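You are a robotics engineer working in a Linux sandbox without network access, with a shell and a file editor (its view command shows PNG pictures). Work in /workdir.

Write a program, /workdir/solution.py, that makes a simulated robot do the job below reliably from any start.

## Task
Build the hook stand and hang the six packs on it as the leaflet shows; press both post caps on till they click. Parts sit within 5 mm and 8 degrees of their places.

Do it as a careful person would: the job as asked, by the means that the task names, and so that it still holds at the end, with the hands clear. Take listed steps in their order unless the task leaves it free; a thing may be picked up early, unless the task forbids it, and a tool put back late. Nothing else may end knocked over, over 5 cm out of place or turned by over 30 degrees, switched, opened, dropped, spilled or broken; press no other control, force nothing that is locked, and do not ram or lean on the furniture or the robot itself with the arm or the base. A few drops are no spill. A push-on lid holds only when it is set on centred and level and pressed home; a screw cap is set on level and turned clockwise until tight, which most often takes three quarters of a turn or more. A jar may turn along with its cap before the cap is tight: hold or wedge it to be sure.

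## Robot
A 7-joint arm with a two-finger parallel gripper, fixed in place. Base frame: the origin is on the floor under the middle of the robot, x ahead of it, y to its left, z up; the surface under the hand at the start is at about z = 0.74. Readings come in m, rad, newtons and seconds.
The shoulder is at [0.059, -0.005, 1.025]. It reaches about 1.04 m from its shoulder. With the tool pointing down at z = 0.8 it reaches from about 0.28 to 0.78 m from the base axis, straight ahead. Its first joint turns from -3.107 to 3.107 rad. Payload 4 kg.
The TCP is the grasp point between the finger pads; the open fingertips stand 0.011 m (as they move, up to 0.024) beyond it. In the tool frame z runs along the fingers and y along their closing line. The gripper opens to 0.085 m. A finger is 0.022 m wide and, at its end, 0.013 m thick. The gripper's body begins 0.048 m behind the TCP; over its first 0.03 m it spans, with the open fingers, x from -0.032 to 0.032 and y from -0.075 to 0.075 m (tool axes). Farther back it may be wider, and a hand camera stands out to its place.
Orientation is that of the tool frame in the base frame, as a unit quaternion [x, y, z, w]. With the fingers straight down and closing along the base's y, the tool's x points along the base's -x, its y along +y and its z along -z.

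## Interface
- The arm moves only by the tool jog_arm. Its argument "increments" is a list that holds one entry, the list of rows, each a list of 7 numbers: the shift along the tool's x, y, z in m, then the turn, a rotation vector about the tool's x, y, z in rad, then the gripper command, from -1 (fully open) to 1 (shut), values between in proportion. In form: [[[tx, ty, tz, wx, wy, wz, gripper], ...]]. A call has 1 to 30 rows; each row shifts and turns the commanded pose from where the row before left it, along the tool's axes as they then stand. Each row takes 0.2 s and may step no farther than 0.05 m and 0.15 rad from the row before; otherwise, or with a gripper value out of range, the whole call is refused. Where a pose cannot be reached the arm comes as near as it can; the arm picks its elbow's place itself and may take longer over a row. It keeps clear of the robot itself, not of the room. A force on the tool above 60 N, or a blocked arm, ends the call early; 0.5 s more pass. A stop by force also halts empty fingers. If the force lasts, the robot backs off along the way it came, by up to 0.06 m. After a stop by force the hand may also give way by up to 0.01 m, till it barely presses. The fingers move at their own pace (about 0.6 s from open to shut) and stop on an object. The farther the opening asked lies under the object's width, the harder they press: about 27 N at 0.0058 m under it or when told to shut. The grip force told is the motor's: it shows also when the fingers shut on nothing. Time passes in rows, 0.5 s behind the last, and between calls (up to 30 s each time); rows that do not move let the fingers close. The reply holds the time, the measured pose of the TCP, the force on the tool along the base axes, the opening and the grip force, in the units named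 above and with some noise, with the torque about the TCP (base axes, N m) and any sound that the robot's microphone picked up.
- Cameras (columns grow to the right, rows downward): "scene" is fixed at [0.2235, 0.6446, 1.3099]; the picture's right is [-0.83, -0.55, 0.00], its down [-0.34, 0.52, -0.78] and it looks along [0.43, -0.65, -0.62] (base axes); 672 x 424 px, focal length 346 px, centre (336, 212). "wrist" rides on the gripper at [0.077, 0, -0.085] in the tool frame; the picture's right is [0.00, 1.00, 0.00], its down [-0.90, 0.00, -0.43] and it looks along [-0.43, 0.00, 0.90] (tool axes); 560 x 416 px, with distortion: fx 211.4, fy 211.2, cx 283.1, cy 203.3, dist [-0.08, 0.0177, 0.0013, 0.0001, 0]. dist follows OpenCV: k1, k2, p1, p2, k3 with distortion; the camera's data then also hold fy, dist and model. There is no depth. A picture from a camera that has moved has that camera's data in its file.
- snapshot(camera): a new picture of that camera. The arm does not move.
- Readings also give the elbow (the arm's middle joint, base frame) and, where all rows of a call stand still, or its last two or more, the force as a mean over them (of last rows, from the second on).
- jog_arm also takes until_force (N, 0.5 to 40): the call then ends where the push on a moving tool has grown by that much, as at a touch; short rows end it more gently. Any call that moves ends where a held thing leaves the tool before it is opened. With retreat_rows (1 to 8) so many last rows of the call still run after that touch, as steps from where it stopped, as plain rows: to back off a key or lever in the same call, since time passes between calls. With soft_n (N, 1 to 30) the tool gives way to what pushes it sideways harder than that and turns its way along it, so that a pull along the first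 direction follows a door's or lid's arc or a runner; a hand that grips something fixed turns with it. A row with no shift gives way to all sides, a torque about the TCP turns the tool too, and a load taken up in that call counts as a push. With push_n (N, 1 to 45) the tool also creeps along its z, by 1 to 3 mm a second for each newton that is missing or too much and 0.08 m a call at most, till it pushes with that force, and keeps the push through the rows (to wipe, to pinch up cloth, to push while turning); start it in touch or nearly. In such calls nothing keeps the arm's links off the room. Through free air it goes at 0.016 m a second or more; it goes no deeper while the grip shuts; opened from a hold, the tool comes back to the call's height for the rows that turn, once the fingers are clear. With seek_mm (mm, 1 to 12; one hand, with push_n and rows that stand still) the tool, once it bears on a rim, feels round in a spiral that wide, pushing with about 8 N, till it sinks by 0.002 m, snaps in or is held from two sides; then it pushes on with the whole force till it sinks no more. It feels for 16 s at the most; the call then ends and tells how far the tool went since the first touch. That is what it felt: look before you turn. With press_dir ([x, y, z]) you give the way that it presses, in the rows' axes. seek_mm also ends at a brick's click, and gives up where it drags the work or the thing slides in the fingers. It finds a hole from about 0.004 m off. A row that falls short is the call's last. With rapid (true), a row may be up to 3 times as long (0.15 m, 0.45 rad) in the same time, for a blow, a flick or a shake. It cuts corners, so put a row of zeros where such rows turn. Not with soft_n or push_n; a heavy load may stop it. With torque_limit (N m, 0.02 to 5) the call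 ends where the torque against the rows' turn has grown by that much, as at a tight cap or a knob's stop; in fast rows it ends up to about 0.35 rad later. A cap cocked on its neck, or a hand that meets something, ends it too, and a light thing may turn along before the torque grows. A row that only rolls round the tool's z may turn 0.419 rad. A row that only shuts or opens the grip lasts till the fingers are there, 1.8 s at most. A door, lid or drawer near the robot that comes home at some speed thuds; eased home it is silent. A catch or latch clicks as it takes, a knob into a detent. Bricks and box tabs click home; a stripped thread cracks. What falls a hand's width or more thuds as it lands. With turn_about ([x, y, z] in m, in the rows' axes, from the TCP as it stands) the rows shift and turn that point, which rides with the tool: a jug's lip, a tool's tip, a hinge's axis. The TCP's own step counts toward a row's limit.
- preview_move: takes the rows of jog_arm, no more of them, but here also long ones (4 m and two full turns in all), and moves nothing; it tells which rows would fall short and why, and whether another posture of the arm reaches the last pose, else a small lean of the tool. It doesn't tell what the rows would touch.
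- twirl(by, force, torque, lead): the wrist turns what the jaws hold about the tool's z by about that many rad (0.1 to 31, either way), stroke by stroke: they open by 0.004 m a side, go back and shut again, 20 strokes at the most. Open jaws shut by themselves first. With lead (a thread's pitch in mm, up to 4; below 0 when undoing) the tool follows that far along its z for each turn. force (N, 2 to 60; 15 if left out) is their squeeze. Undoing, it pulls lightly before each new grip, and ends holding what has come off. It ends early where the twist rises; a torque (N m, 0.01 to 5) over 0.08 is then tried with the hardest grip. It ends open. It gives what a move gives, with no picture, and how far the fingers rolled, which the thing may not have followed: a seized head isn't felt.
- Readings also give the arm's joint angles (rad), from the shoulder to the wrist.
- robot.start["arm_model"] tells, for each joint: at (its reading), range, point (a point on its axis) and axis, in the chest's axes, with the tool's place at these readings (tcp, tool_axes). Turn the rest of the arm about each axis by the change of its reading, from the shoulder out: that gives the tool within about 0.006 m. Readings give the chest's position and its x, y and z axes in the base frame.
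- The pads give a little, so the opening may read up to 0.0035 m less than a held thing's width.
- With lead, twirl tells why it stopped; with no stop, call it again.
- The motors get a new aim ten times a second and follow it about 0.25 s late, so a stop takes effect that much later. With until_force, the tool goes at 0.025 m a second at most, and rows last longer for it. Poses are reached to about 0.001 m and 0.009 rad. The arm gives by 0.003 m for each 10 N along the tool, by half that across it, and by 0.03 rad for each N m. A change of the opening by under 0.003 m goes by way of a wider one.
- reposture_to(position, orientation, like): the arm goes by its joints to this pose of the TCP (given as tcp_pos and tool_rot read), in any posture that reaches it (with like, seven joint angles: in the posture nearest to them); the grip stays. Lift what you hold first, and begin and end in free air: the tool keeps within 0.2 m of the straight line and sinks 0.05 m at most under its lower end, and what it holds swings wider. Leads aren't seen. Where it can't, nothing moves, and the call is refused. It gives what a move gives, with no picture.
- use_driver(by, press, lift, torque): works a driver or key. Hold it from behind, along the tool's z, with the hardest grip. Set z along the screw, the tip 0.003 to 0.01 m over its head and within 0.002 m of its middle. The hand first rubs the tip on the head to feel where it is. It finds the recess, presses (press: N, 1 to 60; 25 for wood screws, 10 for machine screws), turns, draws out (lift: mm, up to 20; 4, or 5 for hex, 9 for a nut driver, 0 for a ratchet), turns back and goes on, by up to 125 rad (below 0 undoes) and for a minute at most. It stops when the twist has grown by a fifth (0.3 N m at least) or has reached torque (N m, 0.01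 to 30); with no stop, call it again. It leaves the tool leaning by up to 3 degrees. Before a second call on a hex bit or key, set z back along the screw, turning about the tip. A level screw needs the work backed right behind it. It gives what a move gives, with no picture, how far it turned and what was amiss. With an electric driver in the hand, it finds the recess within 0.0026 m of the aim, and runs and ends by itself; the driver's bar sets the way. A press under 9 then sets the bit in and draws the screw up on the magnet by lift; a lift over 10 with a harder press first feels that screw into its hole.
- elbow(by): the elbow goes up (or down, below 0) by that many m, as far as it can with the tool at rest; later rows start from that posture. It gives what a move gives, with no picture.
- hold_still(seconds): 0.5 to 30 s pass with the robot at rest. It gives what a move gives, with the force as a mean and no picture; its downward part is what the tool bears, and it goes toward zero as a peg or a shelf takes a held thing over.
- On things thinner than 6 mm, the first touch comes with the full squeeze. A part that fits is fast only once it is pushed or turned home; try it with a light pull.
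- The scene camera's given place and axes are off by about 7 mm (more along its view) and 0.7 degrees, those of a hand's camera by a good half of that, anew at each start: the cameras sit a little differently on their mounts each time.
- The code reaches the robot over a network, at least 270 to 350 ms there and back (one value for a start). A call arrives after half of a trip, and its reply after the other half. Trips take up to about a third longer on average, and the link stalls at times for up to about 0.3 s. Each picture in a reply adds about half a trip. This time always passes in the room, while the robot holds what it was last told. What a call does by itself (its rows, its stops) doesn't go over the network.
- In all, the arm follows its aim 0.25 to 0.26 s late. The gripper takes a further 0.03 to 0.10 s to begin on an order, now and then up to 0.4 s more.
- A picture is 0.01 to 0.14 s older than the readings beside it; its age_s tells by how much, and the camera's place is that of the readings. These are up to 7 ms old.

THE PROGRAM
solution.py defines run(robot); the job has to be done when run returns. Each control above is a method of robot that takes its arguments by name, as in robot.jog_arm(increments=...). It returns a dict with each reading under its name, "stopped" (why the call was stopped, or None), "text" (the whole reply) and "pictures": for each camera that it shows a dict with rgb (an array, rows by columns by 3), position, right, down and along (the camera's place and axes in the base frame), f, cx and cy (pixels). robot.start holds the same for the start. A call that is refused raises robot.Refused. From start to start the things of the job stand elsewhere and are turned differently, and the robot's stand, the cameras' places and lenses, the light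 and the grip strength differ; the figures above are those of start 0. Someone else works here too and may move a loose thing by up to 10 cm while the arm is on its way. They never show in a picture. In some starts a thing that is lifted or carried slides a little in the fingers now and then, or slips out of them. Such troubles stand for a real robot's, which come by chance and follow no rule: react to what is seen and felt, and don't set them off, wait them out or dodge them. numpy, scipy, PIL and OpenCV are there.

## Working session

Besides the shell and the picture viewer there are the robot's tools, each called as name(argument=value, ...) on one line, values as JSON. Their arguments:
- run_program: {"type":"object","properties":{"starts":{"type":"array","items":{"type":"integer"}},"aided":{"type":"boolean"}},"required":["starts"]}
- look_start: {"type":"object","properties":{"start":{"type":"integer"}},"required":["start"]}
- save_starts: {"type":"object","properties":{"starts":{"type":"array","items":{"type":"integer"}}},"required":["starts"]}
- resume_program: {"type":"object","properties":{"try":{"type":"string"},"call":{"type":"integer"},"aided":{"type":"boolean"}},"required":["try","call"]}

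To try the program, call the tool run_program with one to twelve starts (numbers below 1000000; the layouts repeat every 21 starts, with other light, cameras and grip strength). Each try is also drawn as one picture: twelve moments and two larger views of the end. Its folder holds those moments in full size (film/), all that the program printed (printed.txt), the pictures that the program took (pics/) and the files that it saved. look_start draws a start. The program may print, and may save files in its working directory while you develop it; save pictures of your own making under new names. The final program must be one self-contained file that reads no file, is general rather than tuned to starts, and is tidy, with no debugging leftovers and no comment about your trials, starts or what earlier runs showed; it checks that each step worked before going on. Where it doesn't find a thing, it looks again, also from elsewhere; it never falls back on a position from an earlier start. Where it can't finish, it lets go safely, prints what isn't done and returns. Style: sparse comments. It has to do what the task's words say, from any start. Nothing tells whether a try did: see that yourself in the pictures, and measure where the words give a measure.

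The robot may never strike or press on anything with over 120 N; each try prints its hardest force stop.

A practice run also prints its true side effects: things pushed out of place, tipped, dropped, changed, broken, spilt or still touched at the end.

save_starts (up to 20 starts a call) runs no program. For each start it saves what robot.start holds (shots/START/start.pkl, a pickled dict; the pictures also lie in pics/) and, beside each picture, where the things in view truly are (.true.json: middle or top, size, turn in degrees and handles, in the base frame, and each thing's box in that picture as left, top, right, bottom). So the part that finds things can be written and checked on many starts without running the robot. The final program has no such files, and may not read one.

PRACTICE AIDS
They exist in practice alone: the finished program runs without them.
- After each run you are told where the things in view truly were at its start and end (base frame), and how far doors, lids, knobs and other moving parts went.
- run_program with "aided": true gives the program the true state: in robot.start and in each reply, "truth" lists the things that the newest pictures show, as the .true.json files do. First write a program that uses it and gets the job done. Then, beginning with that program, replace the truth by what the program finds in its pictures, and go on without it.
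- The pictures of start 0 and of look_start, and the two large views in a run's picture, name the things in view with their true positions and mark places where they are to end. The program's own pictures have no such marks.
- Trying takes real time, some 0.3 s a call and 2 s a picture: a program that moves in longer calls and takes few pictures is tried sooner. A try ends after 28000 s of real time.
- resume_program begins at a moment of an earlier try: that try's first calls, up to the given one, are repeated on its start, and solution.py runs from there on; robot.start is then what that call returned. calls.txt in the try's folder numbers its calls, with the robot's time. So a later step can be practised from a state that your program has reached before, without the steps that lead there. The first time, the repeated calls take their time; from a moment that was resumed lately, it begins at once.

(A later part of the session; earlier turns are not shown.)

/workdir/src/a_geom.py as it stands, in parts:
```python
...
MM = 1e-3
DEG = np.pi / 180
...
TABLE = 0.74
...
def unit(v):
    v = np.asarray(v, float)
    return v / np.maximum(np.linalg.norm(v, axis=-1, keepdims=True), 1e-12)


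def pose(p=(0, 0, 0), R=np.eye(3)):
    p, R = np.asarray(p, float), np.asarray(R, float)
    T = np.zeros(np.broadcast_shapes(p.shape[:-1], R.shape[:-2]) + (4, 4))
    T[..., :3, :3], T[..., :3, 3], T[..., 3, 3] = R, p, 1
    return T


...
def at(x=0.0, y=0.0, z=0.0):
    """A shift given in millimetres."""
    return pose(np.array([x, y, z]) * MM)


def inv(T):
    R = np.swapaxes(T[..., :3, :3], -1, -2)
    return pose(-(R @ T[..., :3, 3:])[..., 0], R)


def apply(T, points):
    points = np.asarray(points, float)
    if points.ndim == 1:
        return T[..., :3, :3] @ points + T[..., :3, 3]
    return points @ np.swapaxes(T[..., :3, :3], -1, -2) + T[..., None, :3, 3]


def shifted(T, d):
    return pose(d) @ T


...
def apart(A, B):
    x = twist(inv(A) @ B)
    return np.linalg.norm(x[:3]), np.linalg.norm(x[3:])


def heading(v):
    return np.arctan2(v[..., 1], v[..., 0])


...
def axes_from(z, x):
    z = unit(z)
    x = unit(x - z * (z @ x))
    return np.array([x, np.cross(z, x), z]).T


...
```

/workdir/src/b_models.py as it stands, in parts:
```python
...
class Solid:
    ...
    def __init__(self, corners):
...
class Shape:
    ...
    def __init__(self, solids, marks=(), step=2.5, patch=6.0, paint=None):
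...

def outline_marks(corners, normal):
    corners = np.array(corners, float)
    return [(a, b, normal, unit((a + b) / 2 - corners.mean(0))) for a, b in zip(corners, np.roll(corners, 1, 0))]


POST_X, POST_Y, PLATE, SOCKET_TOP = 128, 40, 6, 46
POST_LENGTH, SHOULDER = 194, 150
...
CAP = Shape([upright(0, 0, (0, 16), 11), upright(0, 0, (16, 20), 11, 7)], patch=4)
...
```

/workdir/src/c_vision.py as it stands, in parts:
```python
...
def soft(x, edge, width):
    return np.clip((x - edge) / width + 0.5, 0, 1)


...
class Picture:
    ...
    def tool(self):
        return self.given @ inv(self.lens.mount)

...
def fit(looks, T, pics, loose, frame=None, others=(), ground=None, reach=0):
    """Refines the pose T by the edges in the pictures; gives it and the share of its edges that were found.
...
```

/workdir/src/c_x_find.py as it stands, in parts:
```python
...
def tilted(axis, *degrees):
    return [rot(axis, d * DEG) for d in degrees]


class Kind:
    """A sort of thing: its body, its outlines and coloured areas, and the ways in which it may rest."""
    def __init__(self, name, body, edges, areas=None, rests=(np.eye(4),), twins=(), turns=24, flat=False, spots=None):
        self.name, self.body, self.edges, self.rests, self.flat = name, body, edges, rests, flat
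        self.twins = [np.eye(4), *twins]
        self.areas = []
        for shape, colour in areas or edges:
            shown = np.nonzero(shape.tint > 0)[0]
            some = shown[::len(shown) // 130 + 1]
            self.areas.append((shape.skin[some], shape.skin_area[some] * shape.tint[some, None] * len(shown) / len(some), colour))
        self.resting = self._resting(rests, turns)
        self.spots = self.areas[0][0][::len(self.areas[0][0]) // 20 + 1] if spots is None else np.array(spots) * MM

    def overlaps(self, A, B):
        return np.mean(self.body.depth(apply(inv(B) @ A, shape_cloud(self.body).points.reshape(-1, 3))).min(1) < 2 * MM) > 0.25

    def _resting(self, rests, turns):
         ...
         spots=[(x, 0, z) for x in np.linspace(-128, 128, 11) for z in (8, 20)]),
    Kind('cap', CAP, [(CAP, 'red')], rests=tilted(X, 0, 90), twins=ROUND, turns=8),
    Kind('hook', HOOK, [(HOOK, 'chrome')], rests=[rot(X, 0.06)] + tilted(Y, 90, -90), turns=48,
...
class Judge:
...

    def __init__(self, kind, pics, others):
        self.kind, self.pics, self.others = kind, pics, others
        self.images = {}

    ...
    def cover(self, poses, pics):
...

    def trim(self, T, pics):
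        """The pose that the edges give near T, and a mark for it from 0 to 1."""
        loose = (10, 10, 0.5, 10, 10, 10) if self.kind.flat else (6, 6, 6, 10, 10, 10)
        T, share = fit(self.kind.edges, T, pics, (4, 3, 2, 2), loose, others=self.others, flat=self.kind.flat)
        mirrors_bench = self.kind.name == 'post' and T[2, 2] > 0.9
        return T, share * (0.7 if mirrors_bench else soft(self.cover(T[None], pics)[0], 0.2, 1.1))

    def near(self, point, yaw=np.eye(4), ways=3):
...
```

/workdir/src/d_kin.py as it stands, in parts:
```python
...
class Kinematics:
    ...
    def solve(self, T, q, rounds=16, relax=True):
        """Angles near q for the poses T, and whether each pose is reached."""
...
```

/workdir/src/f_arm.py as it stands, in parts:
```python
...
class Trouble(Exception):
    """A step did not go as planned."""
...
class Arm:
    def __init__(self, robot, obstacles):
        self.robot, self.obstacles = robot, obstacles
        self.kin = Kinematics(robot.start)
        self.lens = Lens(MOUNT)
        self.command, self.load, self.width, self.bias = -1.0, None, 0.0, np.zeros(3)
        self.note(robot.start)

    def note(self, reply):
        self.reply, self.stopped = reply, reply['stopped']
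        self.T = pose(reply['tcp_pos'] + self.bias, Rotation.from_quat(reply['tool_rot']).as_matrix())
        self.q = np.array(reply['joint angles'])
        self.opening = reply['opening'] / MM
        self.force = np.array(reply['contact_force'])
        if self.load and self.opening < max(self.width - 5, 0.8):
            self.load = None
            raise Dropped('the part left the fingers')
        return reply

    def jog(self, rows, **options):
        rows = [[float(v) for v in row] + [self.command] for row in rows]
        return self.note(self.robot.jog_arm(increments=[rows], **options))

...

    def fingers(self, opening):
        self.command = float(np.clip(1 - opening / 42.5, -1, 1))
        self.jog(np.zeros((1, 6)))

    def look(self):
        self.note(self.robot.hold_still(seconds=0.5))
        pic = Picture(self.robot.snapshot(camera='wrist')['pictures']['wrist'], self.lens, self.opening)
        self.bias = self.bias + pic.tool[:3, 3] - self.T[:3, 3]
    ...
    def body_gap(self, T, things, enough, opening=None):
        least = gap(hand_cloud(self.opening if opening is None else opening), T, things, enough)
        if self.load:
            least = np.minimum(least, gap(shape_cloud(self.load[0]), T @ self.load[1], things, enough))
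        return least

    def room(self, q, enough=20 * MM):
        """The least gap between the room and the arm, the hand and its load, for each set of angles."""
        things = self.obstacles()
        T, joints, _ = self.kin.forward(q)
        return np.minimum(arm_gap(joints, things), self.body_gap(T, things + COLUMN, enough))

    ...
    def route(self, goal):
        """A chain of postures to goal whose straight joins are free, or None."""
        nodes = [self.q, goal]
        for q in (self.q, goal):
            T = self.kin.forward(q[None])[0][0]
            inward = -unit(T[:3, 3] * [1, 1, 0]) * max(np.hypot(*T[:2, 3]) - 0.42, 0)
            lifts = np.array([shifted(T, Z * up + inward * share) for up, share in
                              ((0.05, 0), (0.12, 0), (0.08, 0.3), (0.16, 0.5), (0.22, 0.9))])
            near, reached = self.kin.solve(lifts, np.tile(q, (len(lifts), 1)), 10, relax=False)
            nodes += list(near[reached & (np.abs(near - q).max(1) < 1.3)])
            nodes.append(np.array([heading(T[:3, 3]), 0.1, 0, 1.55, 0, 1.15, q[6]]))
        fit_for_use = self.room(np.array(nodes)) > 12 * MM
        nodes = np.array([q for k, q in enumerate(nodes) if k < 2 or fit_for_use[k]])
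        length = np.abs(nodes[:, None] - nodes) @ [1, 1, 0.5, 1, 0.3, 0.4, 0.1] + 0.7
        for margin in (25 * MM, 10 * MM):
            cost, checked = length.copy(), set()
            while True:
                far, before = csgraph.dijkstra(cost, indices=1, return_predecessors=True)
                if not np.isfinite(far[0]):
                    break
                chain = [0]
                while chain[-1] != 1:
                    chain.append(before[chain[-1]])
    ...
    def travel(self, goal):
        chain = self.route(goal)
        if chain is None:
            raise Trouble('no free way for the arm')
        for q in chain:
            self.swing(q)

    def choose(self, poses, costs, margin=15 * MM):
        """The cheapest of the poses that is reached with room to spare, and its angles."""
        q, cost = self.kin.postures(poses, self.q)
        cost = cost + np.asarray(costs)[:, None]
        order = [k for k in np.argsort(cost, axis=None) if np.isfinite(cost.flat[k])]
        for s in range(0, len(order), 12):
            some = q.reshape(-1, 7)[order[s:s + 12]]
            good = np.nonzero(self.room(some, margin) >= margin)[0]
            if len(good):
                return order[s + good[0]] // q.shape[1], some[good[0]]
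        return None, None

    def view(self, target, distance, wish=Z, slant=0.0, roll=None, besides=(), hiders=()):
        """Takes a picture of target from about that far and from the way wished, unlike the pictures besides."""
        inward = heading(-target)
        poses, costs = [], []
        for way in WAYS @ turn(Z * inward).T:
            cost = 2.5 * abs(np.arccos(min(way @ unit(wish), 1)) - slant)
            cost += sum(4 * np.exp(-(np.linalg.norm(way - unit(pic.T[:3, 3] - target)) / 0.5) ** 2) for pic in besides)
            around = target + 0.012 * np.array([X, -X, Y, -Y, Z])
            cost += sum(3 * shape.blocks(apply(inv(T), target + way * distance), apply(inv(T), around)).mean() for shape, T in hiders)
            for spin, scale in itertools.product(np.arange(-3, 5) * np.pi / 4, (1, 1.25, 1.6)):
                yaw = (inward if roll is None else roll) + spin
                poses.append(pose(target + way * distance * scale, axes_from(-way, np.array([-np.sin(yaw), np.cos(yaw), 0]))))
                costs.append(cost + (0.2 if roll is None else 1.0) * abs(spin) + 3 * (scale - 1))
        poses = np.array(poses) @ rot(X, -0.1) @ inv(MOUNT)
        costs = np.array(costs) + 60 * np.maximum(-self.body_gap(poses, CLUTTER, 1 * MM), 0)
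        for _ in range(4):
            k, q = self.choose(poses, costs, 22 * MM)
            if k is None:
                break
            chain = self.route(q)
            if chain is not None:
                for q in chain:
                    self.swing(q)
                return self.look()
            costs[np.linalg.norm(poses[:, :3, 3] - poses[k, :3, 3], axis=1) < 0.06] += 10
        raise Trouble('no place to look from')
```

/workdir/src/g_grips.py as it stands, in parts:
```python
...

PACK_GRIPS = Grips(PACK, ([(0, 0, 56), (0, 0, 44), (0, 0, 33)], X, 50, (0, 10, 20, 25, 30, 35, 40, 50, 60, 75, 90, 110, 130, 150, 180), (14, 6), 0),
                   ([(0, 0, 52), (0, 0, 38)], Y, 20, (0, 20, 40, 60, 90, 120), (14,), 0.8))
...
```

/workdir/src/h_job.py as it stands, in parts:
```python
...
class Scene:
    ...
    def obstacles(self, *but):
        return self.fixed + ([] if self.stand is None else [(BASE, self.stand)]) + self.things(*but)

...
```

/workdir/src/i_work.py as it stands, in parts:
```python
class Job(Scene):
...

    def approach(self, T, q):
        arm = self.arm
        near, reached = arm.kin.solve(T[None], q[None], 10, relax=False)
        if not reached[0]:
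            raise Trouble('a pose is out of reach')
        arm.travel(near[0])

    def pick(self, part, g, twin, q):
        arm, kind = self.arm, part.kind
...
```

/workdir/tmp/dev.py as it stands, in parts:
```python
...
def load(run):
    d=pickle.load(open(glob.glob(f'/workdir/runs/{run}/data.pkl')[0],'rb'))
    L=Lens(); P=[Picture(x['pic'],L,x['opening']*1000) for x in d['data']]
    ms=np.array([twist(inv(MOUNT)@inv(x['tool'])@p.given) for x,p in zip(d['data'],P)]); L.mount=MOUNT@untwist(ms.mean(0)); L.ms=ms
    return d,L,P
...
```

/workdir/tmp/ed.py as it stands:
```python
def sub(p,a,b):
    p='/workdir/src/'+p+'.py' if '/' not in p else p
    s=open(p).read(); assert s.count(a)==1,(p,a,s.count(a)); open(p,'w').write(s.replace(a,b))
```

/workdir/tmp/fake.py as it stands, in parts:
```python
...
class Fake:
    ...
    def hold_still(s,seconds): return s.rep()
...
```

```bash
cd /workdir && cat tmp/harness.py tmp/dev.py tmp/ed.py tmp/fake.py tmp/t3.py tmp/t5.py tmp/t9.py; ls runs tmp
```

```text
import pickle, time, traceback
_LOG, _CALLS, _EVENTS, _run = None, [], [], run
NAME={'base':'hook stand base','post':'stand post','bar':'notched bar','cap':'post cap','hook':'display hook','sign':'header sign','blue':'rim block pack','orange':'drain powder pack','green':'camphor tablet pack'}
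def _fmt(v):
    if isinstance(v,np.ndarray): return '['+' '.join(f'{x:.1f}' if np.abs(v).max()>1.5 else f'{x:.3f}' for x in v.ravel())+']'
    if isinstance(v,(float,np.floating)): return f'{v:.2f}'
    return str(v).replace('\n',' | ')
def note(*a,part=None,dump=None):
    extra=''; last=_CALLS[-1][2] if _CALLS else {}
    if part is not None and last.get('truth') is not None:
        c=apply(part[1],part[0].kind.body.centre); ts=[t for t in last['truth'] if t['name']==NAME[part[0].kind.name]]
        if ts:
            t=min(ts,key=lambda t:np.linalg.norm(c-t['centre'])); e=(c-t['centre'])*1000
            extra=f" <err {e[0]:.1f},{e[1]:.1f},{e[2]:.1f} t{np.arccos(np.clip(part[1][2,2],-1,1))/DEG:.0f}/{t['tilt']:.0f}>"
    j=_JOB[0] if _JOB else None
    if j is not None:
        _EVENTS.append(dict(what=a[0],call=len(_CALLS),fix=j.arm.lens.fix,gain=j.arm.lens.gain,stand=j.stand,tray=j.tray,board=j.board,leaflet=j.leaflet,
            parts=[(p.kind.name,p.T,j.slots.index(p.slot) if p.slot else None,p is j.held) for p in j.parts],load=j.arm.load and j.arm.load[1],T=j.arm.T.copy(),q=j.arm.q,
            part=part and (part[0].kind.name,part[1],j.parts.index(part[0]) if part[0] in j.parts else None)))
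    if _LOG: print(len(_CALLS),f"{_now():.0f}s",f'c{time.process_time():.0f}',*map(_fmt,a),extra,file=_LOG,flush=True)
_JOB=[]
_init=Job.__init__
def _init2(self,robot): _init(self,robot); _JOB[:]=[self]
Job.__init__=_init2
class _Rec:
    def __init__(s,r): s.r,s.start,s.Refused=r,r.start,r.Refused
    def __getattr__(s,name):
        def call(**k):
            try: out=getattr(s.r,name)(**k)
            except s.Refused as e:
                _CALLS.append((name,k,dict(refused=str(e),time_s=_CALLS[-1][2].get('time_s',0) if _CALLS else 0))); raise
            keep=dict(out); keep['pictures']={c:{**p,'rgb':cv2.imencode('.png',np.ascontiguousarray(p['rgb']))[1]} for c,p in (out.get('pictures') or {}).items()}
            _CALLS.append((name,k,keep)); return out
        return call
def run(robot):
    global _LOG
    _LOG=open('log.txt','w')
    try: _run(_Rec(robot))
    except Exception: traceback.print_exc(file=_LOG); print(traceback.format_exc()[-600:])
    finally:
        note('end'); _LOG.flush()
        pickle.dump(dict(start=dict(robot.start),calls=_CALLS,events=_EVENTS),open('rec.pkl','wb'))
def _now(): return max([c[2].get('time_s',0) for c in _CALLS[-3:]]+[0])
import sys,glob,pickle,json,time,os
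import numpy as np,cv2
for f in sorted(glob.glob('/workdir/src/*.py')): exec(compile(open(f).read(),f,'exec'))
BASE_LOOKS=[(BASE,'dark'),(STRIP,'yellow')]
def tpose(t,shape):
    R=rot(Z,t['yaw']*DEG); return pose(t['centre'])@R@pose(-shape.centre)
def load(run):
    d=pickle.load(open(glob.glob(f'/workdir/runs/{run}/data.pkl')[0],'rb'))
    L=Lens(); P=[Picture(x['pic'],L,x['opening']*1000) for x in d['data']]
    ms=np.array([twist(inv(MOUNT)@inv(x['tool'])@p.given) for x,p in zip(d['data'],P)]); L.mount=MOUNT@untwist(ms.mean(0)); L.ms=ms
    return d,L,P
def draw(im,pic,shape,T,s=1,col=(255,0,255),colour=None,off=(0,0)):
    pts,sl,o,st=edge_matches(shape,colour,T,pic,2)
    for (u,v),q in zip((pic.pixels(pts)+.5-off)*s-.5,st): cv2.circle(im,(int(u*16),int(v*16)),12,col if q>.1 else (0,255,255),-1,16,4)
def wire(im,pic,solids,T,s=1,col=(255,0,255),off=(0,0)):
    for so in solids:
        for a,b,n,m in so.edges:
            if n@m>0.9: continue
            uv=(pic.pixels(apply(T,np.linspace(a,b,8)))+.5-off)*s-.5; uv=uv[(np.abs(uv)<4000).all(1)]
            if len(uv)>1: cv2.polylines(im,[(uv*16).astype(np.int32)],False,col,1,16,4)
def big(pic,s): return cv2.resize(pic.raw,None,fx=s,fy=s,interpolation=cv2.INTER_CUBIC)
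def crop(pic,items,size=400,pad=1.3,wires=False,gamma=1):
    sh,T=items[0][:2]; uv=pic.pixels(apply(T,sh.corners)); uv=uv[(np.abs(uv)<2000).all(1)]
    if not len(uv): return np.zeros((size,size,3),np.uint8)
    c=(uv.min(0)+uv.max(0))/2; w=min(max(np.ptp(uv,axis=0).max()*pad,30),560); s=size/w; off=c-w/2
    im=cv2.warpAffine(pic.raw,np.array([[s,0,(.5-off[0])*s-.5],[0,s,(.5-off[1])*s-.5]]),(size,size),flags=cv2.INTER_CUBIC)
    if gamma!=1: im=(255*(im/255.)**gamma).astype(np.uint8)
    for it in items:
        if wires or not hasattr(it[0],'edge'): wire(im,pic,it[0].solids,it[1],s,off=off)
        else: draw(im,pic,it[0],it[1],s,colour=it[2] if len(it)>2 else None,off=off)
    return im
def tile(ims,n,f='/workdir/tmp/a.png'):
    h=max(i.shape[0] for i in ims); w=max(i.shape[1] for i in ims); M=np.zeros((-(-len(ims)//n)*h,n*w,3),np.uint8)
    for k,i in enumerate(ims): M[k//n*h:k//n*h+i.shape[0],k%n*w:k%n*w+i.shape[1]]=i
    cv2.imwrite(f,M[:,:,::-1])
def fpic(f,L=None,op=85):
    j=json.load(open(f.replace('.png','.json'))); j['rgb']=cv2.imread(f)[:,:,::-1]; return Picture(j,L or Lens(MOUNT if 'wrist' in f else None),op)
np.set_printoptions(suppress=True,precision=3,linewidth=170)
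RUNS=(0,1,2,3,5,7,10,14,15,17,18,20)
def things(d):
    th={}
    for tl in [d['truth']]+[x['truth'] for x in d['data']]:
        for t in tl:
            for k in th:
                if k[0]==t['name'] and np.linalg.norm(np.array(k[1])-t['centre'])<0.006: break
            else: th[t['name'],tuple(t['centre'])]=t
    return list(th.values())
COL={'rim block pack':'blue','drain powder pack':'orange','camphor tablet pack':'green'}
def prep(n,cal=True):
    d,L,P=load(f'007_start{n}'); th=things(d)
    B=[tpose(t,BASE) for t in th if 'base' in t['name']][0]
    balance(L,P,Area(dict(pickle.load(open(f'/workdir/tmp/found{n}.pkl','rb')))['tray'],(-0.2, 0.18), (-0.76, -0.12)).points(3))
    f=f'/workdir/tmp/fix{n}.pkl'
    if cal:
        if not os.path.exists(f):
            B,=calibrate(L,[(BASE_LOOKS,B)],[p for p in P if np.linalg.norm(p.T[:3,3]-B[:3,3])<.56]); pickle.dump((L.fix,B),open(f,'wb'))
        L.fix,B=pickle.load(open(f,'rb'))
    return d,L,P,th,B
NAME={'base':'hook stand base','post':'stand post','bar':'notched bar','cap':'post cap','hook':'display hook','sign':'header sign',**{v:k for k,v in COL.items()}}
def err(kind,T,th):
    c=apply(T,kind.body.centre); ts=[t for t in th if t['name']==NAME[kind.name]]
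    if not ts: return '?'
    t=min(ts,key=lambda t:np.linalg.norm(c-t['centre'])); e=(c-t['centre'])*1000
    if np.linalg.norm(e)>40: return 'FALSE'+str((c*1000).round().astype(int))
    return f"{e[0]:.0f},{e[1]:.0f},{e[2]:.0f} t{np.arccos(np.clip(T[2,2],-1,1))/DEG:.0f}/{t['tilt']:.0f}"
def zoom(p,c,mm,size,img=None):
    uv=p.pixels(np.array([c]))[0]; w=211*mm*MM/np.linalg.norm(p.T[:3,3]-c); s=size/w; off=uv-w/2
    img=np.clip(p.raw*p.lens.gain,0,255).astype(np.uint8) if img is None else img
    return cv2.warpAffine(img,np.array([[s,0,(.5-off[0])*s-.5],[0,s,(.5-off[1])*s-.5]]),(size,size),flags=cv2.INTER_CUBIC),s,off
note=lambda *a,**k:None
class Rec:
    def __init__(s,run):
        s.d=pickle.load(open(glob.glob(f'/workdir/runs/{run}/rec.pkl')[-1],'rb')); s.calls,s.events=s.d['calls'],s.d['events']
        s.snaps=[k+1 for k,c in enumerate(s.calls) if c[0]=='snapshot']; s.L=Lens(MOUNT); s.cache={}
        e=s.events[-1]; s.L.fix,s.L.gain=e['fix'],e['gain']
    def pic(s,k):
        if k not in s.cache:
            r=s.calls[k-1][2]; p=dict(list(r['pictures'].values())[0]); p['rgb']=cv2.imdecode(p['rgb'],1)
            s.cache[k]=Picture(p,s.L,s.calls[k-2][2].get('opening',.085)*1000); s.cache[k].truth=r.get('truth'); s.cache[k].k=k
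        return s.cache[k]
    def before(s,call,n): return [s.pic(k) for k in s.snaps if k<=call][-n:]
    def ev(s,what,name=None): return [e for e in s.events if e['what']==what and (name is None or e['part'] and e['part'][0]==name)]
    def th(s,pics=None): return things(dict(truth=[],data=[dict(truth=p.truth or []) for p in pics or [s.pic(k) for k in s.snaps[:16]]]))
def col(p): return np.clip(p.raw*p.lens.gain,0,255).astype(np.uint8)
def restore(R,e):
    class F: start=R.d['start']; Refused=RuntimeError
    j=Job(F); j.arm.lens=R.L; R.L.fix,R.L.gain=e['fix'],e['gain']
    j.stand,j.tray,j.board,j.leaflet=e['stand'],e['tray'],e['board'],e['leaflet']; j.set_fixtures()
    for name,T,s,h in e['parts']:
        p=Part(KINDS[name],T); j.parts.append(p)
        if s is not None: p.slot=j.slots[s]; p.slot.part=p
        if h: j.held=p; j.arm.load=e['load'] if e['load'] is None else (p.kind.body,e['load'])
    j.arm.T,j.arm.q=e['T'],np.array(e['q']); j.arm.opening=j.arm.width=[c[2]['opening'] for c in R.calls[:e['call']] if 'opening' in c[2]][-1]*1000
    return j
def sub(p,a,b):
    p='/workdir/src/'+p+'.py' if '/' not in p else p
    s=open(p).read(); assert s.count(a)==1,(p,a,s.count(a)); open(p,'w').write(s.replace(a,b))
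exec(open('tmp/dev.py').read())
class Fake:
    class Refused(Exception): pass
    def __init__(s,n):
        s.start=pickle.load(open(f'shots/{n}/start.pkl','rb')); s.start['truth']=json.load(open(f'shots/{n}/pics/000_scene.true.json'))['things']
        s.k=Kinematics(s.start); s.q=np.array(s.start['joint angles']); s.n=0
    def rep(s):
        T=s.k.forward(s.q[None])[0][0]; s.T=T; s.n+=1
        return dict(s.start,tcp_pos=T[:3,3],tool_rot=Rotation.from_matrix(T[:3,:3]).as_quat(),time_s=s.n,**{'joint angles':s.q})
    def jog_arm(s,increments,**k):
        s.rep(); T=s.T
        for r in increments[0]: T=T@untwist(np.array(r[:6])); s.q=s.k.solve(T[None],s.q[None],8,False)[0][0]
        return s.rep()
    def reposture_to(s,position,orientation,like): s.q=np.array(like); return s.rep()
    def hold_still(s,seconds): return s.rep()
    def snapshot(s,camera):
        C=s.T@MOUNT; return dict(pictures=dict(wrist=dict(s.start['pictures']['wrist'],position=C[:3,3],right=C[:3,0],along=C[:3,2])))
exec(open('tmp/dev.py').read())
for n in eval(sys.argv[1]):
    d,L,P,th,B=prep(n); t0=time.time()
    A=Area(pose(B[:3,3]),(-.5,.4),(-.5,.55),8*MM)
    f=Judge(KINDS['tray'],P,[(BASE,B)]).search(A,4)[:2]
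    f=sorted(f,key=lambda f:-heading(f[0][:3,3]))
    Tt=f[0][0]; Tt=Tt if Tt[:3,0]@B[:3,3]>0 else Tt@HALF_TURN[0]
    Tb,mb=Judge(KINDS['board'],P,[(BASE,B)]).search(Area(Tt,(-.15,.15),(-.75,-.45),8*MM),2)[0]; Tb=Tb if Tb[:3,0]@Tt[:3,0]>0 else Tb@HALF_TURN[0]
    J=Judge(KINDS['leaflet'],P,[]); Tl=Tt@at(212,-300); pp=facing(P,apply(Tl,PANEL.centre),6); G=np.array([Tl@at(u,v) for u in range(-60,61,10) for v in range(-120,121,10)]); Tl,ml=J.trim(J.polish(G[J.cover(G,pp).argmax()],pp,.4),pp)
    print('==',n,'tray',round(f[0][1],2),(Tt[:3,3]*1000).round(),round(heading(Tt[:3,0])/DEG,1),'board',round(mb,2),(twist(inv(Tt)@Tb)*np.repeat([1000,1/DEG],3))[[0,1,5]].round(),'leaf',round(ml,2),(twist(inv(Tt)@Tl)*np.repeat([1000,1/DEG],3))[[0,1,5]].round(),round(time.time()-t0,1))
    others=[(STRIP,B)]; A=Area(Tt,(-.27,.4),(-.8,.3)); out=[('base',B),('tray',Tt),('board',Tb),('leaflet',Tl)]
    for name,c in (('sign',1),('blue',2),('green',2),('orange',2),('cap',2),('bar',1),('hook',3)):
        t0=time.time(); k=KINDS[name]
        ex=[(RACK,Tt),(LEAFLET,Tl)] if name=='hook' else [(BASE,B)] if name=='bar' else []
        f=Judge(k,P,others+ex).search(A,c+2+3*(name=='hook'))[:c+1]
        print('  ',name,'|'.join(f"{m:.2f} {err(k,T,th)}" for T,m in f if m>.08),end=';' if name not in('orange','hook') else '\n')
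        f=[x for x in f[:c] if x[1]>.15]
        others+=[(k.body,T) for T,m in f]; out+=[(name,T) for T,m in f]
    pickle.dump(out,open(f'tmp/found{n}.pkl','wb'))
import time; t=time.time()
exec(open('tmp/dev.py').read()); print(time.time()-t,{k:len(g.T) for k,g in GRIPS.items()})
note=lambda *a,**k:None
exec(open('tmp/fake.py').read().split('\n',1)[1])
for n in eval(sys.argv[1]):
    F=pickle.load(open(f'tmp/found{n}.pkl','rb')); D=dict(F); j=Job(Fake(n))
    j.stand,j.tray,j.board,j.leaflet=[D[k] for k in('base','tray','board','leaflet')]; j.set_fixtures()
    j.parts=[Part(KINDS['post'],j.board@T) for T in HOLDERS]+[Part(KINDS[k],T) for k,T in F[4:]]
    for p in j.parts: p.T=j.levelled(p.kind,p.T,p.T)
    out=[]; t=time.time()
    for s in j.slots:
        loose=[p for p in j.parts if p.kind is s.kind and not p.slot]
        pc=j.grip_costs(s.kind,j.way_in(s),j.obstacles())[0]
        plans=[j.plan(p,pc) for p in loose]; k=int(np.argmin([p[0] for p in plans])); c,g,tw,q,stop=plans[k]; p=loose[k]
        out.append(f"{s.kind.name[:2]}{np.isfinite(pc).sum()}:{c:.1f}{'R' if stop is not None else ''}@{np.arccos(-GRIPS[s.kind.name].T[g][2,2])/DEG:.0f}")
        p.T=j.way_in(s)[-1]; p.slot=s; s.part=p
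    print(n,round(time.time()-t),' '.join(out),flush=True)
exec(open('tmp/dev.py').read())
def grounder(j,body):
    def f(T):
        p=apply(T,body.corners); h=np.zeros(len(p))
        for F,half,top in ((j.tray,(.158,.113),.008),(j.board,(.158,.098),.008),(j.stand,(.148,.073),.006)):
            h[(np.abs(apply(inv(F),p)[:,:2])<half).all(1)]=top
        g=p[:,2]-TABLE-h; k=g<.015
        return p[k],g[k]
    return f
def E(R,name,T,P,off): 
    ts=[t for p in P for t in p.truth if t['name']==NAME[name]]; c=apply(T,KINDS[name].body.centre); t=min(ts,key=lambda t:np.linalg.norm(c-t['centre']))
    return f"{((c-t['centre'])*1000-off).round(1)} t{np.arccos(T[2,2])/DEG:.1f}/{t['tilt']} y{wrap(heading(T[:3,0])-t['yaw']*DEG)/DEG:.1f}"
OFF={21:[.3,-1.3,0],10:[.4,.3,0],15:[1.2,-1,0]}
for n in eval(sys.argv[1]):
    R=Rec(f'010_start{n}')
    for e in R.ev('pick','hook'):
        j=restore(R,e); P=R.before(e['call'],3); T0=e['part'][1]; c=T0@pose(HOOK.centre)
        for reach,g in ((0,None),(10,None),(10,grounder(j,HOOK))):
            t=time.time(); T,m=fit(KINDS['hook'].edges,T0,P,(4,4,4,5,8,5),c,ground=g,reach=reach); print(n,'table',reach,bool(g),round(m,2),E(R,'hook',T,P,OFF[n]),round(time.time()-t,2))
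    for e in R.ev('placed','hook'):
        j=restore(R,e); P=R.before(e['call'],2); part=j.parts[e['part'][2]]; T0=j.stand@at(part.slot.goal[0,3]*1000,40,159)@at(z=22)@rot(X,.045)@at(z=-22)
        for reach in (0,10):
            T,m=fit(KINDS['hook'].edges,T0,P,(1.5,1,1,1,1,2),T0@at(z=22),others=j.things(part),reach=reach); print(n,'bar',reach,round(m,2),E(R,'hook',T,P,OFF[n]),apply(inv(j.stand)@T,ROD*MM)[[0,2]].ravel().round(4)*1000)
runs:
003_start0
004_start21
005_start14
006_start15
006_start3
006_start7
007_start0
007_start1
007_start10
007_start14
007_start15
007_start17
007_start18
007_start2
007_start20
007_start3
007_start5
007_start7
008_start0
009_start1
009_start10
009_start15
009_start21
010_start1
010_start10
010_start15
010_start21

tmp:
a.png
b.png
c.png
dev.py
ed.py
exp1.py
fake.py
fix0.pkl
fix1.pkl
fix10.pkl
fix14.pkl
fix15.pkl
fix17.pkl
fix18.pkl
fix2.pkl
fix20.pkl
fix3.pkl
fix5.pkl
fix7.pkl
found0.pkl
found1.pkl
found10.pkl
found14.pkl
found15.pkl
found17.pkl
found18.pkl
found2.pkl
found20.pkl
found3.pkl
found5.pkl
found7.pkl
geo.py
harness.py
lib0.py
lib1.py
mont.py
o1
o1.txt
o2
o2.txt
src_bak1
survey.py
t1.py
t2.py
t3.py
t4.py
t5.py
t6.py
t7.py
t8.py
t9.py
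tt.py
```

View /workdir/start0/pics/000_scene.png

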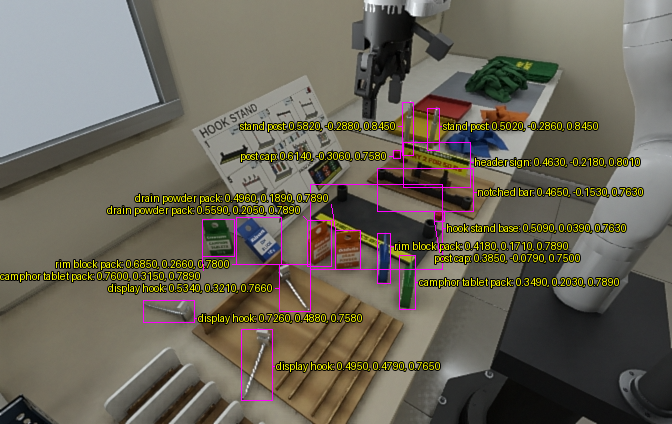

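```bash
cd /workdir && cut -c1-220 runs/010_start21/log.txt; ls runs/010_start21 runs/010_start21/film
```

```text
4 8s c5 base 0.83 
13 23s c7 fixtures 0.39 0.67 
17 27s c7 no view [0.317 -0.222 0.740] 
51 104s c16 sign 0.69 
51 104s c20 blue 0.68 0.63 0.00 
51 104s c24 green 0.64 0.63 0.07 0.01 
51 104s c28 orange 0.76 0.71 0.01 0.00 
51 104s c30 cap 0.72 0.59 0.00 
51 104s c34 bar 0.79 0.13 
51 104s c40 hook 0.62 0.54 0.48 0.29 0.24 0.21 0.16 0.12 
51 104s c40 survey 
51 104s c40 --- a post 
60 152s c48 inspect post 0.51  <err -0.4,-1.8,-0.2 t0/0>
60 152s c50 plan post 0.15 0 False 46 
64 162s c51 pick post 0 0.49 0.48 [-0.9 -0.2 -0.6 -0.5 2.7 -28.4]  <err -0.0,-1.3,-0.9 t0/0>
71 173s c51 grip 16 15.70 20.80 [0.000 0.500 0.200] [0.6 -0.5 -0.1 -1.8 0.8 -1.9] 
72 175s c51 lifted None [1.000 0.500 -1.300] 15.70 
77 183s c51 in hand 0.91 [-0.4 0.1 -0.4 -2.7 -0.7 -0.1] [0.000 0.300 -0.100]  <err -0.6,-1.2,-0.1 t0/0>
77 183s c51 stand 0.95 [0.787 0.313 0.009 1.038 -0.018 0.778] 
79 189s c51 in None [0.0 0.3 0.2 1.1 1.2 7.9] [-1.3 -1.5 7.1]  
83 195s c51 --- a post 
92 215s c56 inspect post 0.52  <err 0.3,-0.9,0.1 t0/0>
92 215s c58 plan post 0.29 1 False 48 
96 224s c58 pick post 1 0.48 0.51 [-0.4 0.6 0.0 3.7 2.8 -33.0]  <err 0.1,-1.2,0.1 t0/0>
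103 235s c58 grip 16 16.00 21.10 [0.000 0.800 0.200] [-0.1 0.1 0.1 -6.8 2.3 6.5] 
104 238s c58 lifted None [0.200 0.200 -1.300] 16.00 
108 245s c59 in hand 0.81 [-0.2 0.1 -0.3 5.8 -1.9 0.0] [0.200 0.400 0.500]  <err 0.4,-1.7,1.0 t1/1>
108 245s c59 stand 0.97 [0.147 0.012 0.008 1.031 -0.003 0.345] 
113 254s c59 in stopped in row 15: the force on the tool changed by as much as was asked; the commanded pose now lies on the row's line, as far along as the tool got [-0.4 0.2 1.4 -0.0 2.9 2.8] [0.300 -0.100 1.000]  
117 260s c59 --- the notched bar 
125 276s c61 inspect bar 0.79 0.79  <err 0.2,-1.5,0.1 t0/0>
125 276s c62 plan bar 0.56 12 False 40 
129 283s c62 pick bar 12 0.73 0.66 [-0.1 0.1 -0.0 8.4 1.8 -1.2]  <err 0.2,-1.5,0.1 t0/0>
134 292s c62 grip 6 5.70 20.40 [-0.300 0.700 1.000] [-0.0 -0.1 0.4 2.1 4.0 1.6] 
135 294s c62 lifted None [-0.5 0.5 -2.3] 5.70 
139 301s c63 in hand 0.69 [0.0 0.1 0.0 -0.6 4.7 0.9] [0.0 -1.0 -2.3]  <err 0.1,-1.8,0.7 t0/0>
139 301s c63 stand 0.94 [0.486 -0.047 0.003 1.041 -0.033 -0.478] 
142 308s c63 in stopped in row 16: the force on the tool changed by as much as was asked; the commanded pose now lies on the row's line, as far along as the tool got [-0.9 0.0 0.7 0.9 2.0 1.6] [0.400 0.200 0.100]  
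155 333s c65 placed 0.82 [0.5 -0.2 0.5 -5.9 0.1 -1.2]  <err 0.4,-0.7,0.1 t0/0>
155 333s c65 --- a post cap 
162 353s c70 inspect cap 0.70 0.76  <err -0.0,-1.1,1.1 t5/0>
162 353s c72 plan cap 1.32 2 False 19 
165 359s c72 pick cap 2 0.77 0.82 [-0.4 -0.0 0.1 5.8 7.3 10.0]  <err 0.3,-1.1,1.1 t1/0>
172 370s c72 grip 22 22.20 20.80 [-0.400 -0.600 1.100] [-0.4 -0.5 -0.2 4.6 3.9 -0.5] 
173 373s c72 lifted None [0.400 0.200 -0.500] 22.20 
177 380s c73 in hand 0.91 [0.3 0.0 0.2 -0.1 4.0 -0.0] [0.700 0.200 0.200]  <err -0.4,-1.6,0.2 t0/0>
177 380s c73 stand 0.92 [0.391 -0.032 0.001 1.031 -0.025 0.149] 
182 389s c73 in None [-1.2 -0.0 4.3 -3.0 8.4 4.0] [0.2 0.0 12.6]  
183 406s c73 seek None [-2.2 -0.0 2.7 -1.5 4.2 4.0] [-0.6 0.1 7.1] .042, 1.117, -0.024, 1.319, -1.58] | elbow: [0.3289, -0.004, 1.3468] | joints allow a turn about the tool's z of: [1.745, -5.236] | the tool went since t
197 434s c76 placed 0.87 [0.4 -0.1 4.1 4.1 0.5 -0.1]  <err 0.4,-1.3,-0.3 t0/0>
197 434s c76 --- a post cap 
206 455s c80 inspect cap 0.67 0.71  <err 0.5,-1.4,0.8 t5/0>
206 455s c81 plan cap 0.85 2 False 19 
210 462s c81 pick cap 2 0.81 0.91 [-0.2 -0.2 0.2 7.3 8.4 15.6]  <err 0.5,-1.1,1.0 t1/0>
217 474s c81 grip 22 21.80 21.00 [0.000 -0.300 -0.600] [-0.0 0.5 -0.3 4.5 0.3 -0.2] 
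218 477s c81 lifted None [-0.400 0.500 0.400] 21.80 
222 484s c82 in hand 0.98 [0.091 0.009 0.047 -0.230 1.199 0.005] [-0.100 -0.100 -0.300]  <err 0.3,-1.9,0.9 t0/0>
222 484s c82 stand 0.95 [-0.039 0.299 0.006 1.040 -0.034 -0.195] 
227 492s c82 in None [-1.9 0.9 1.9 2.8 11.7 7.6] [-0.8 0.8 14.9]  
237 507s c83 placed 0.96 [0.5 0.1 3.9 0.9 3.4 -32.7]  <err 0.5,-1.4,-0.5 t0/0>
237 507s c83 --- a hook 
245 525s c85 inspect hook 0.52 0.52  <err 1.6,-0.4,-0.9 t5/5>
245 525s c86 plan hook 0.84 12 False 49 
249 533s c86 pick hook 12 0.52 0.72 [-0.1 -0.1 -0.2 -0.1 6.7 1.7]  <err 1.5,-0.4,-1.1 t5/5>
256 544s c86 grip 12.80 12.80 21.40 [0.200 0.000 -0.200] [0.3 -0.2 0.1 5.1 0.7 0.6] 
257 546s c86 lifted None [0.000 -0.100 -0.600] 12.80 
262 554s c87 in hand 0.52 [0.1 0.0 0.0 0.5 9.9 1.7] [0.500 1.200 0.100]  <err 0.4,-1.5,-0.8 t1/0>
262 554s c87 stand 0.94 [0.313 0.096 0.004 1.039 -0.028 -0.042] 
267 563s c87 in None [-0.4 0.6 -0.1 4.9 5.4 3.6] [0.5 0.1 8.1]  
279 586s c88 placed 0.27 [0.6 0.3 1.3 29.2 -3.6 2.4]  <err 0.3,-0.4,0.0 t2/1>
279 586s c88 --- a hook 
287 604s c91 inspect hook 0.55 0.55  <err 1.0,-0.1,-1.3 t4/4>
287 604s c91 plan hook 1.16 12 False 46 
291 617s c92 pick hook 12 0.54 0.70 [0.0 -0.1 -0.1 -2.7 3.2 0.5]  <err 0.9,-0.2,-1.3 t4/4>
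298 628s c92 grip 12.80 12.80 20.60 [-0.100 -0.100 0.500] [-0.3 0.1 0.3 1.6 -5.8 1.9] 
299 631s c92 lifted None [0.000 0.100 0.300] 12.80 
303 638s c92 in hand 0.60 [-0.016 0.048 0.094 0.334 0.069 1.114] [1.200 -0.500 -0.700]  <err 0.6,-1.0,-0.7 t0/1>
303 638s c92 stand 0.94 [0.728 0.288 0.000 1.043 -0.032 -0.436] 
305 643s c92 in stopped in row 12: the force on the tool changed by as much as was asked; the commanded pose now lies on the row's line, as far along as the tool got [-0.2 0.8 0.9 5.1 3.9 3.6] [0.500 0.100 1.000]  
316 661s c94 placed 0.60 [0.4 1.2 1.0 66.2 -7.6 7.5]  <err 0.4,-1.1,-2.1 t4/2>
316 661s c94 --- a hook 
325 682s c96 inspect hook 0.56 0.55  <err -0.2,-1.1,-3.7 t6/4>
325 682s c96 plan hook 3.99 91 False 54 
329 690s c97 pick hook 91 0.59 0.69 [0.026 -0.015 -0.094 0.103 -0.329 0.607]  <err -0.2,-1.0,-3.8 t6/4>
334 698s c97 grip 19.00 19.20 20.60 [-0.600 -0.300 -0.400] [0.3 0.1 -0.1 3.0 -7.6 3.0] 
335 701s c97 lifted None [0.000 0.100 -0.900] 19.20 
340 718s c98 in hand 0.69 [-0.2 -0.1 -0.3 2.3 4.3 0.4] [0.600 -0.300 0.900]  <err -0.0,-0.9,-3.5 t0/2>
340 718s c98 stand 0.93 [0.215 -0.309 0.004 1.038 -0.029 0.215] 
342 723s c98 in None [-0.7 -0.0 -0.8 -0.8 5.9 -0.4] [0.3 0.1 6.6]  
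353 746s c99 placed 0.31 [-0.7 0.0 -0.6 16.7 26.6 27.3]  <err -1.0,-1.4,-0.3 t2/3>
353 746s c99 --- the rear blue pack 
362 762s c102 inspect blue 0.76 0.77  <err 0.6,-1.4,-0.1 t0/0>
362 762s c103 plan blue 0.98 9 False 22 
366 774s c103 pick blue 9 0.73 0.71 [0.2 0.1 -0.2 1.8 1.2 3.2]  <err 0.5,-1.1,-0.3 t0/0>
373 785s c104 grip 50 49.80 21.10 [-0.200 -0.500 0.100] [-0.3 0.3 0.9 -0.7 6.5 -1.2] 
374 788s c104 lifted None [-0.500 -0.400 -0.500] 49.80 
374 788s c104 TROUBLE no free way for the arm None 
374 788s c104 end 
runs/010_start21:
calls.txt
film
film.png
log.txt
pics
printed.txt
rec.pkl
solution.py

runs/010_start21/film:
00_0s.png
01_26s.png
02_53s.png
03_97s.png
04_159s.png
05_199s.png
06_250s.png
07_314s.png
08_406s.png
09_533s.png
10_659s.png
11_788s.png
```

```bash
cd /workdir && cp -r src tmp/src_bak2 && python3 - <<'EOF'
exec(open('tmp/ed.py').read())
sub('c_x_find','''    def __init__(self, kind, pics, others):
        self.kind, self.pics, self.others = kind, pics, others
''','''    def __init__(self, kind, pics, others, floors=()):
        self.kind, self.pics, self.others, self.floors = kind, pics, others, floors
''')
sub('c_x_find','''    def trim(self, T, pics):
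        """The pose that the edges give near T, and a mark for it from 0 to 1."""
        loose = (10, 10, 0.5, 10, 10, 10) if self.kind.flat else (6, 6, 6, 10, 10, 10)
        T, share = fit(self.kind.edges, T, pics, (4, 3, 2, 2), loose, others=self.others, flat=self.kind.flat)
        mirrors_bench = self.kind.name == 'post' and T[2, 2] > 0.9
        return T, share * (0.7 if mirrors_bench else soft(self.cover(T[None], pics)[0], 0.2, 1.1))
''','''    def ground(self, T):
        """The low corners of the thing at T, and how far they are above what lies under them."""
        points = apply(T, self.kind.body.corners)
        gaps = points[:, 2] - TABLE
        for shape, F in self.floors:
            gaps = np.minimum(gaps, (np.abs(apply(inv(F), points)) - shape.solids[0].corners.max(0)).max(1))
        return points[gaps < 15 * MM], gaps[gaps < 15 * MM]

    def trim(self, T, pics, loose=None, pivot=None):
        """The pose that the edges give near T, and a mark for it from 0 to 1."""
        kind = self.kind
        frame = T @ pose(kind.body.centre if pivot is None else pivot)
        T, share = fit(kind.edges, T, pics, loose or kind.loose, frame, self.others, None if kind.flat else self.ground, 10)
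        mirrors_bench = kind.name == 'post' and T[2, 2] > 0.9
        return T, share and share * (0.7 if mirrors_bench else soft(self.cover(T[None], pics)[0], 0.2, 1.1))
''')
sub('c_x_find','''        self.resting = self._resting(rests, turns)
''','''        self.resting = self._resting(rests, turns)
        arms = np.linalg.norm(np.cross((body.corners - body.centre)[:, None], np.eye(3)), axis=2).max(0)
        self.loose = (8, 8, 0.1, 0.02, 0.02, 3) if flat else (4, 4, 4, *np.clip(6 * MM / arms / DEG, 2, 12))
''')
sub('c_x_find','''    def overlaps(self, A, B):''','''    def aligned(self, T, like):
        """Of the poses that look the same as T, the one nearest to like."""
        if len(self.twins) > 2:
            return pose(T[:3, 3], axes_from(T[:3, 2], np.cross(like[:3, 1], T[:3, 2] + 0.01 * like[:3, 2])))
        return min((T @ twin for twin in self.twins), key=lambda A: apart(A, like)[1])

    def off(self, T, goal):
        """How far the middle of the thing at T is from the goal, and how far it is turned."""
        middle = pose(self.body.centre)
        return apart(self.aligned(T, goal) @ middle, goal @ middle)

    def overlaps(self, A, B):''')
sub('c_x_find',"Kind('cap', CAP, [(CAP, 'red')], rests=tilted(X, 0, 90),","Kind('cap', CAP, [(CAP, 'red')], rests=tilted(X, 0, 90, 180),")
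sub('b_models','''def outline_marks(corners, normal):
    corners = np.array(corners, float)
    return [(a, b, normal, unit((a + b) / 2 - corners.mean(0))) for a, b in zip(corners, np.roll(corners, 1, 0))]


''','')
sub('f_arm','''        if self.load and self.opening < max(self.width - 5, 0.8):
''','''        self.clicked = self.clicked or 'heard: snap' in reply['text']
        if self.load and self.opening < 1:
''')
sub('f_arm','''self.command, self.load, self.width, self.bias = -1.0, None, 0.0, np.zeros(3)''','''self.command, self.load, self.clicked, self.bias = -1.0, None, False, np.zeros(3)''')
sub('f_arm','''    def fingers(self, opening):
        self.command = float(np.clip(1 - opening / 42.5, -1, 1))
        self.jog(np.zeros((1, 6)))

    def look(self):
        self.note(self.robot.hold_still(seconds=0.5))
''','''    def ease(self):
        """Gives way to what pushes on the tool."""
        if np.linalg.norm(self.force) > 3:
            self.jog([np.r_[self.force @ self.T[:3, :3] * 0.3 * MM, 0, 0, 0]])

    def fingers(self, opening):
        self.command = float(np.clip(1 - opening / 42.5, -1, 1))
        self.jog(np.zeros((1, 6)))

    def pause(self):
        self.note(self.robot.hold_still(seconds=0.5))

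    def look(self):
        self.pause()
''')
sub('f_arm','''                              ((0.05, 0), (0.12, 0), (0.08, 0.3), (0.16, 0.5), (0.22, 0.9))])
''','''                              ((0.05, 0), (0.12, 0), (0.08, 0.3), (0.16, 0.5), (0.22, 0.9))]
                             + [T @ at(z=-50), shifted(T @ at(z=-70), Z * 0.07)])
''')
sub('f_arm','''        fit_for_use = self.room(np.array(nodes)) > 12 * MM
''','''        fit_for_use = self.room(np.array(nodes)) > 5 * MM
''')
sub('f_arm','for margin in (25 * MM, 10 * MM):','for margin in (25 * MM, 10 * MM, 4 * MM):')
sub('f_arm','''        inward = heading(-target)
        poses, costs = [], []
''','''        if not self.load and self.opening < 80 and self.body_gap(self.T[None], self.obstacles(), 10 * MM, 85)[0] > 8 * MM:
            self.fingers(85)
        inward = heading(-target)
        poses, costs = [], []
''')
sub('f_arm','''    def choose(self, poses, costs''','''    def approach(self, T, q):
        """Travels to the pose T, in a posture like q."""
        near, reached = self.kin.solve(T[None], q[None], 10, relax=False)
        if not reached[0]:
            raise Trouble('a pose is out of reach')
        self.travel(near[0])

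    def choose(self, poses, costs''')
sub('g_grips','130, 150, 180), (14, 6), 0),','130, 150, 180), (14, 8, 3), 0),')
EOF
sed -n 1,200p runs/010_start21/calls.txt | sed -n 175,186p | cut -c1-250; python3 - <<'EOF'
import pickle
d=pickle.load(open('/workdir/runs/010_start21/rec.pkl','rb'))
for k,c in enumerate(d['calls']):
    if 'heard' in c[2].get('text',''): print(k+1,c[0],[l for l in c[2]['text'].split('\n') if 'heard' in l], list(c[2].keys()))
print(d['calls'][226][2]['text'])
print(d['start'].keys())
EOF
```

```text
175 382.3 s jog_arm
176 383.5 s jog_arm
177 384.7 s jog_arm
178 386.0 s jog_arm
179 388.6 s jog_arm
180 405.6 s jog_arm
181 407.3 s jog_arm
182 409.1 s jog_arm
183 410.3 s jog_arm
184 411.7 s jog_arm
185 416.0 s reposture_to
186 417.8 s reposture_to
182 jog_arm ['heard: snap'] ['stopped', 'text', 'time_s', 'tcp_pos', 'tool_rot', 'contact_force', 'ft_torque', 'opening', 'finger_force', 'joint angles', 'elbow', "joints allow a turn about the tool's z of", 'chest position', 'chest axes', 'heard', 'truth', 'pictures']
227 jog_arm ['heard: snap'] ['stopped', 'text', 'time_s', 'tcp_pos', 'tool_rot', 'contact_force', 'ft_torque', 'opening', 'finger_force', 'joint angles', 'elbow', "joints allow a turn about the tool's z of", 'chest position', 'chest axes', 'heard', 'truth', 'pictures']
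time_s: 491.8
tcp_pos: [0.3816, 0.0045, 0.9601]
tool_rot: [1.0, -0.018, 0.006, 0.001]
contact_force: [-0.8, 0.8, 14.9]
ft_torque: [0.03, 0.0, -0.01]
opening: 0.0218
finger_force: 21.0
joint angles: [-0.002, 0.133, -0.016, 2.019, 0.005, 0.977, -0.054]
elbow: [0.1118, -0.0058, 1.4414]
joints allow a turn about the tool's z of: [3.142, -3.142]
chest position: [-0.0002, -0.0, 1.0248]
chest axes: [[1.0, 0.0, 0.0002], [0.0, 1.0, 0.0], [-0.0002, 0.0, 1.0]]
heard: snap
dict_keys(['stopped', 'text', 'time_s', 'tcp_pos', 'tool_rot', 'contact_force', 'ft_torque', 'opening', 'finger_force', 'joint angles', 'elbow', 'chest position', 'chest axes', 'truth', 'pictures', 'arm_model'])
```

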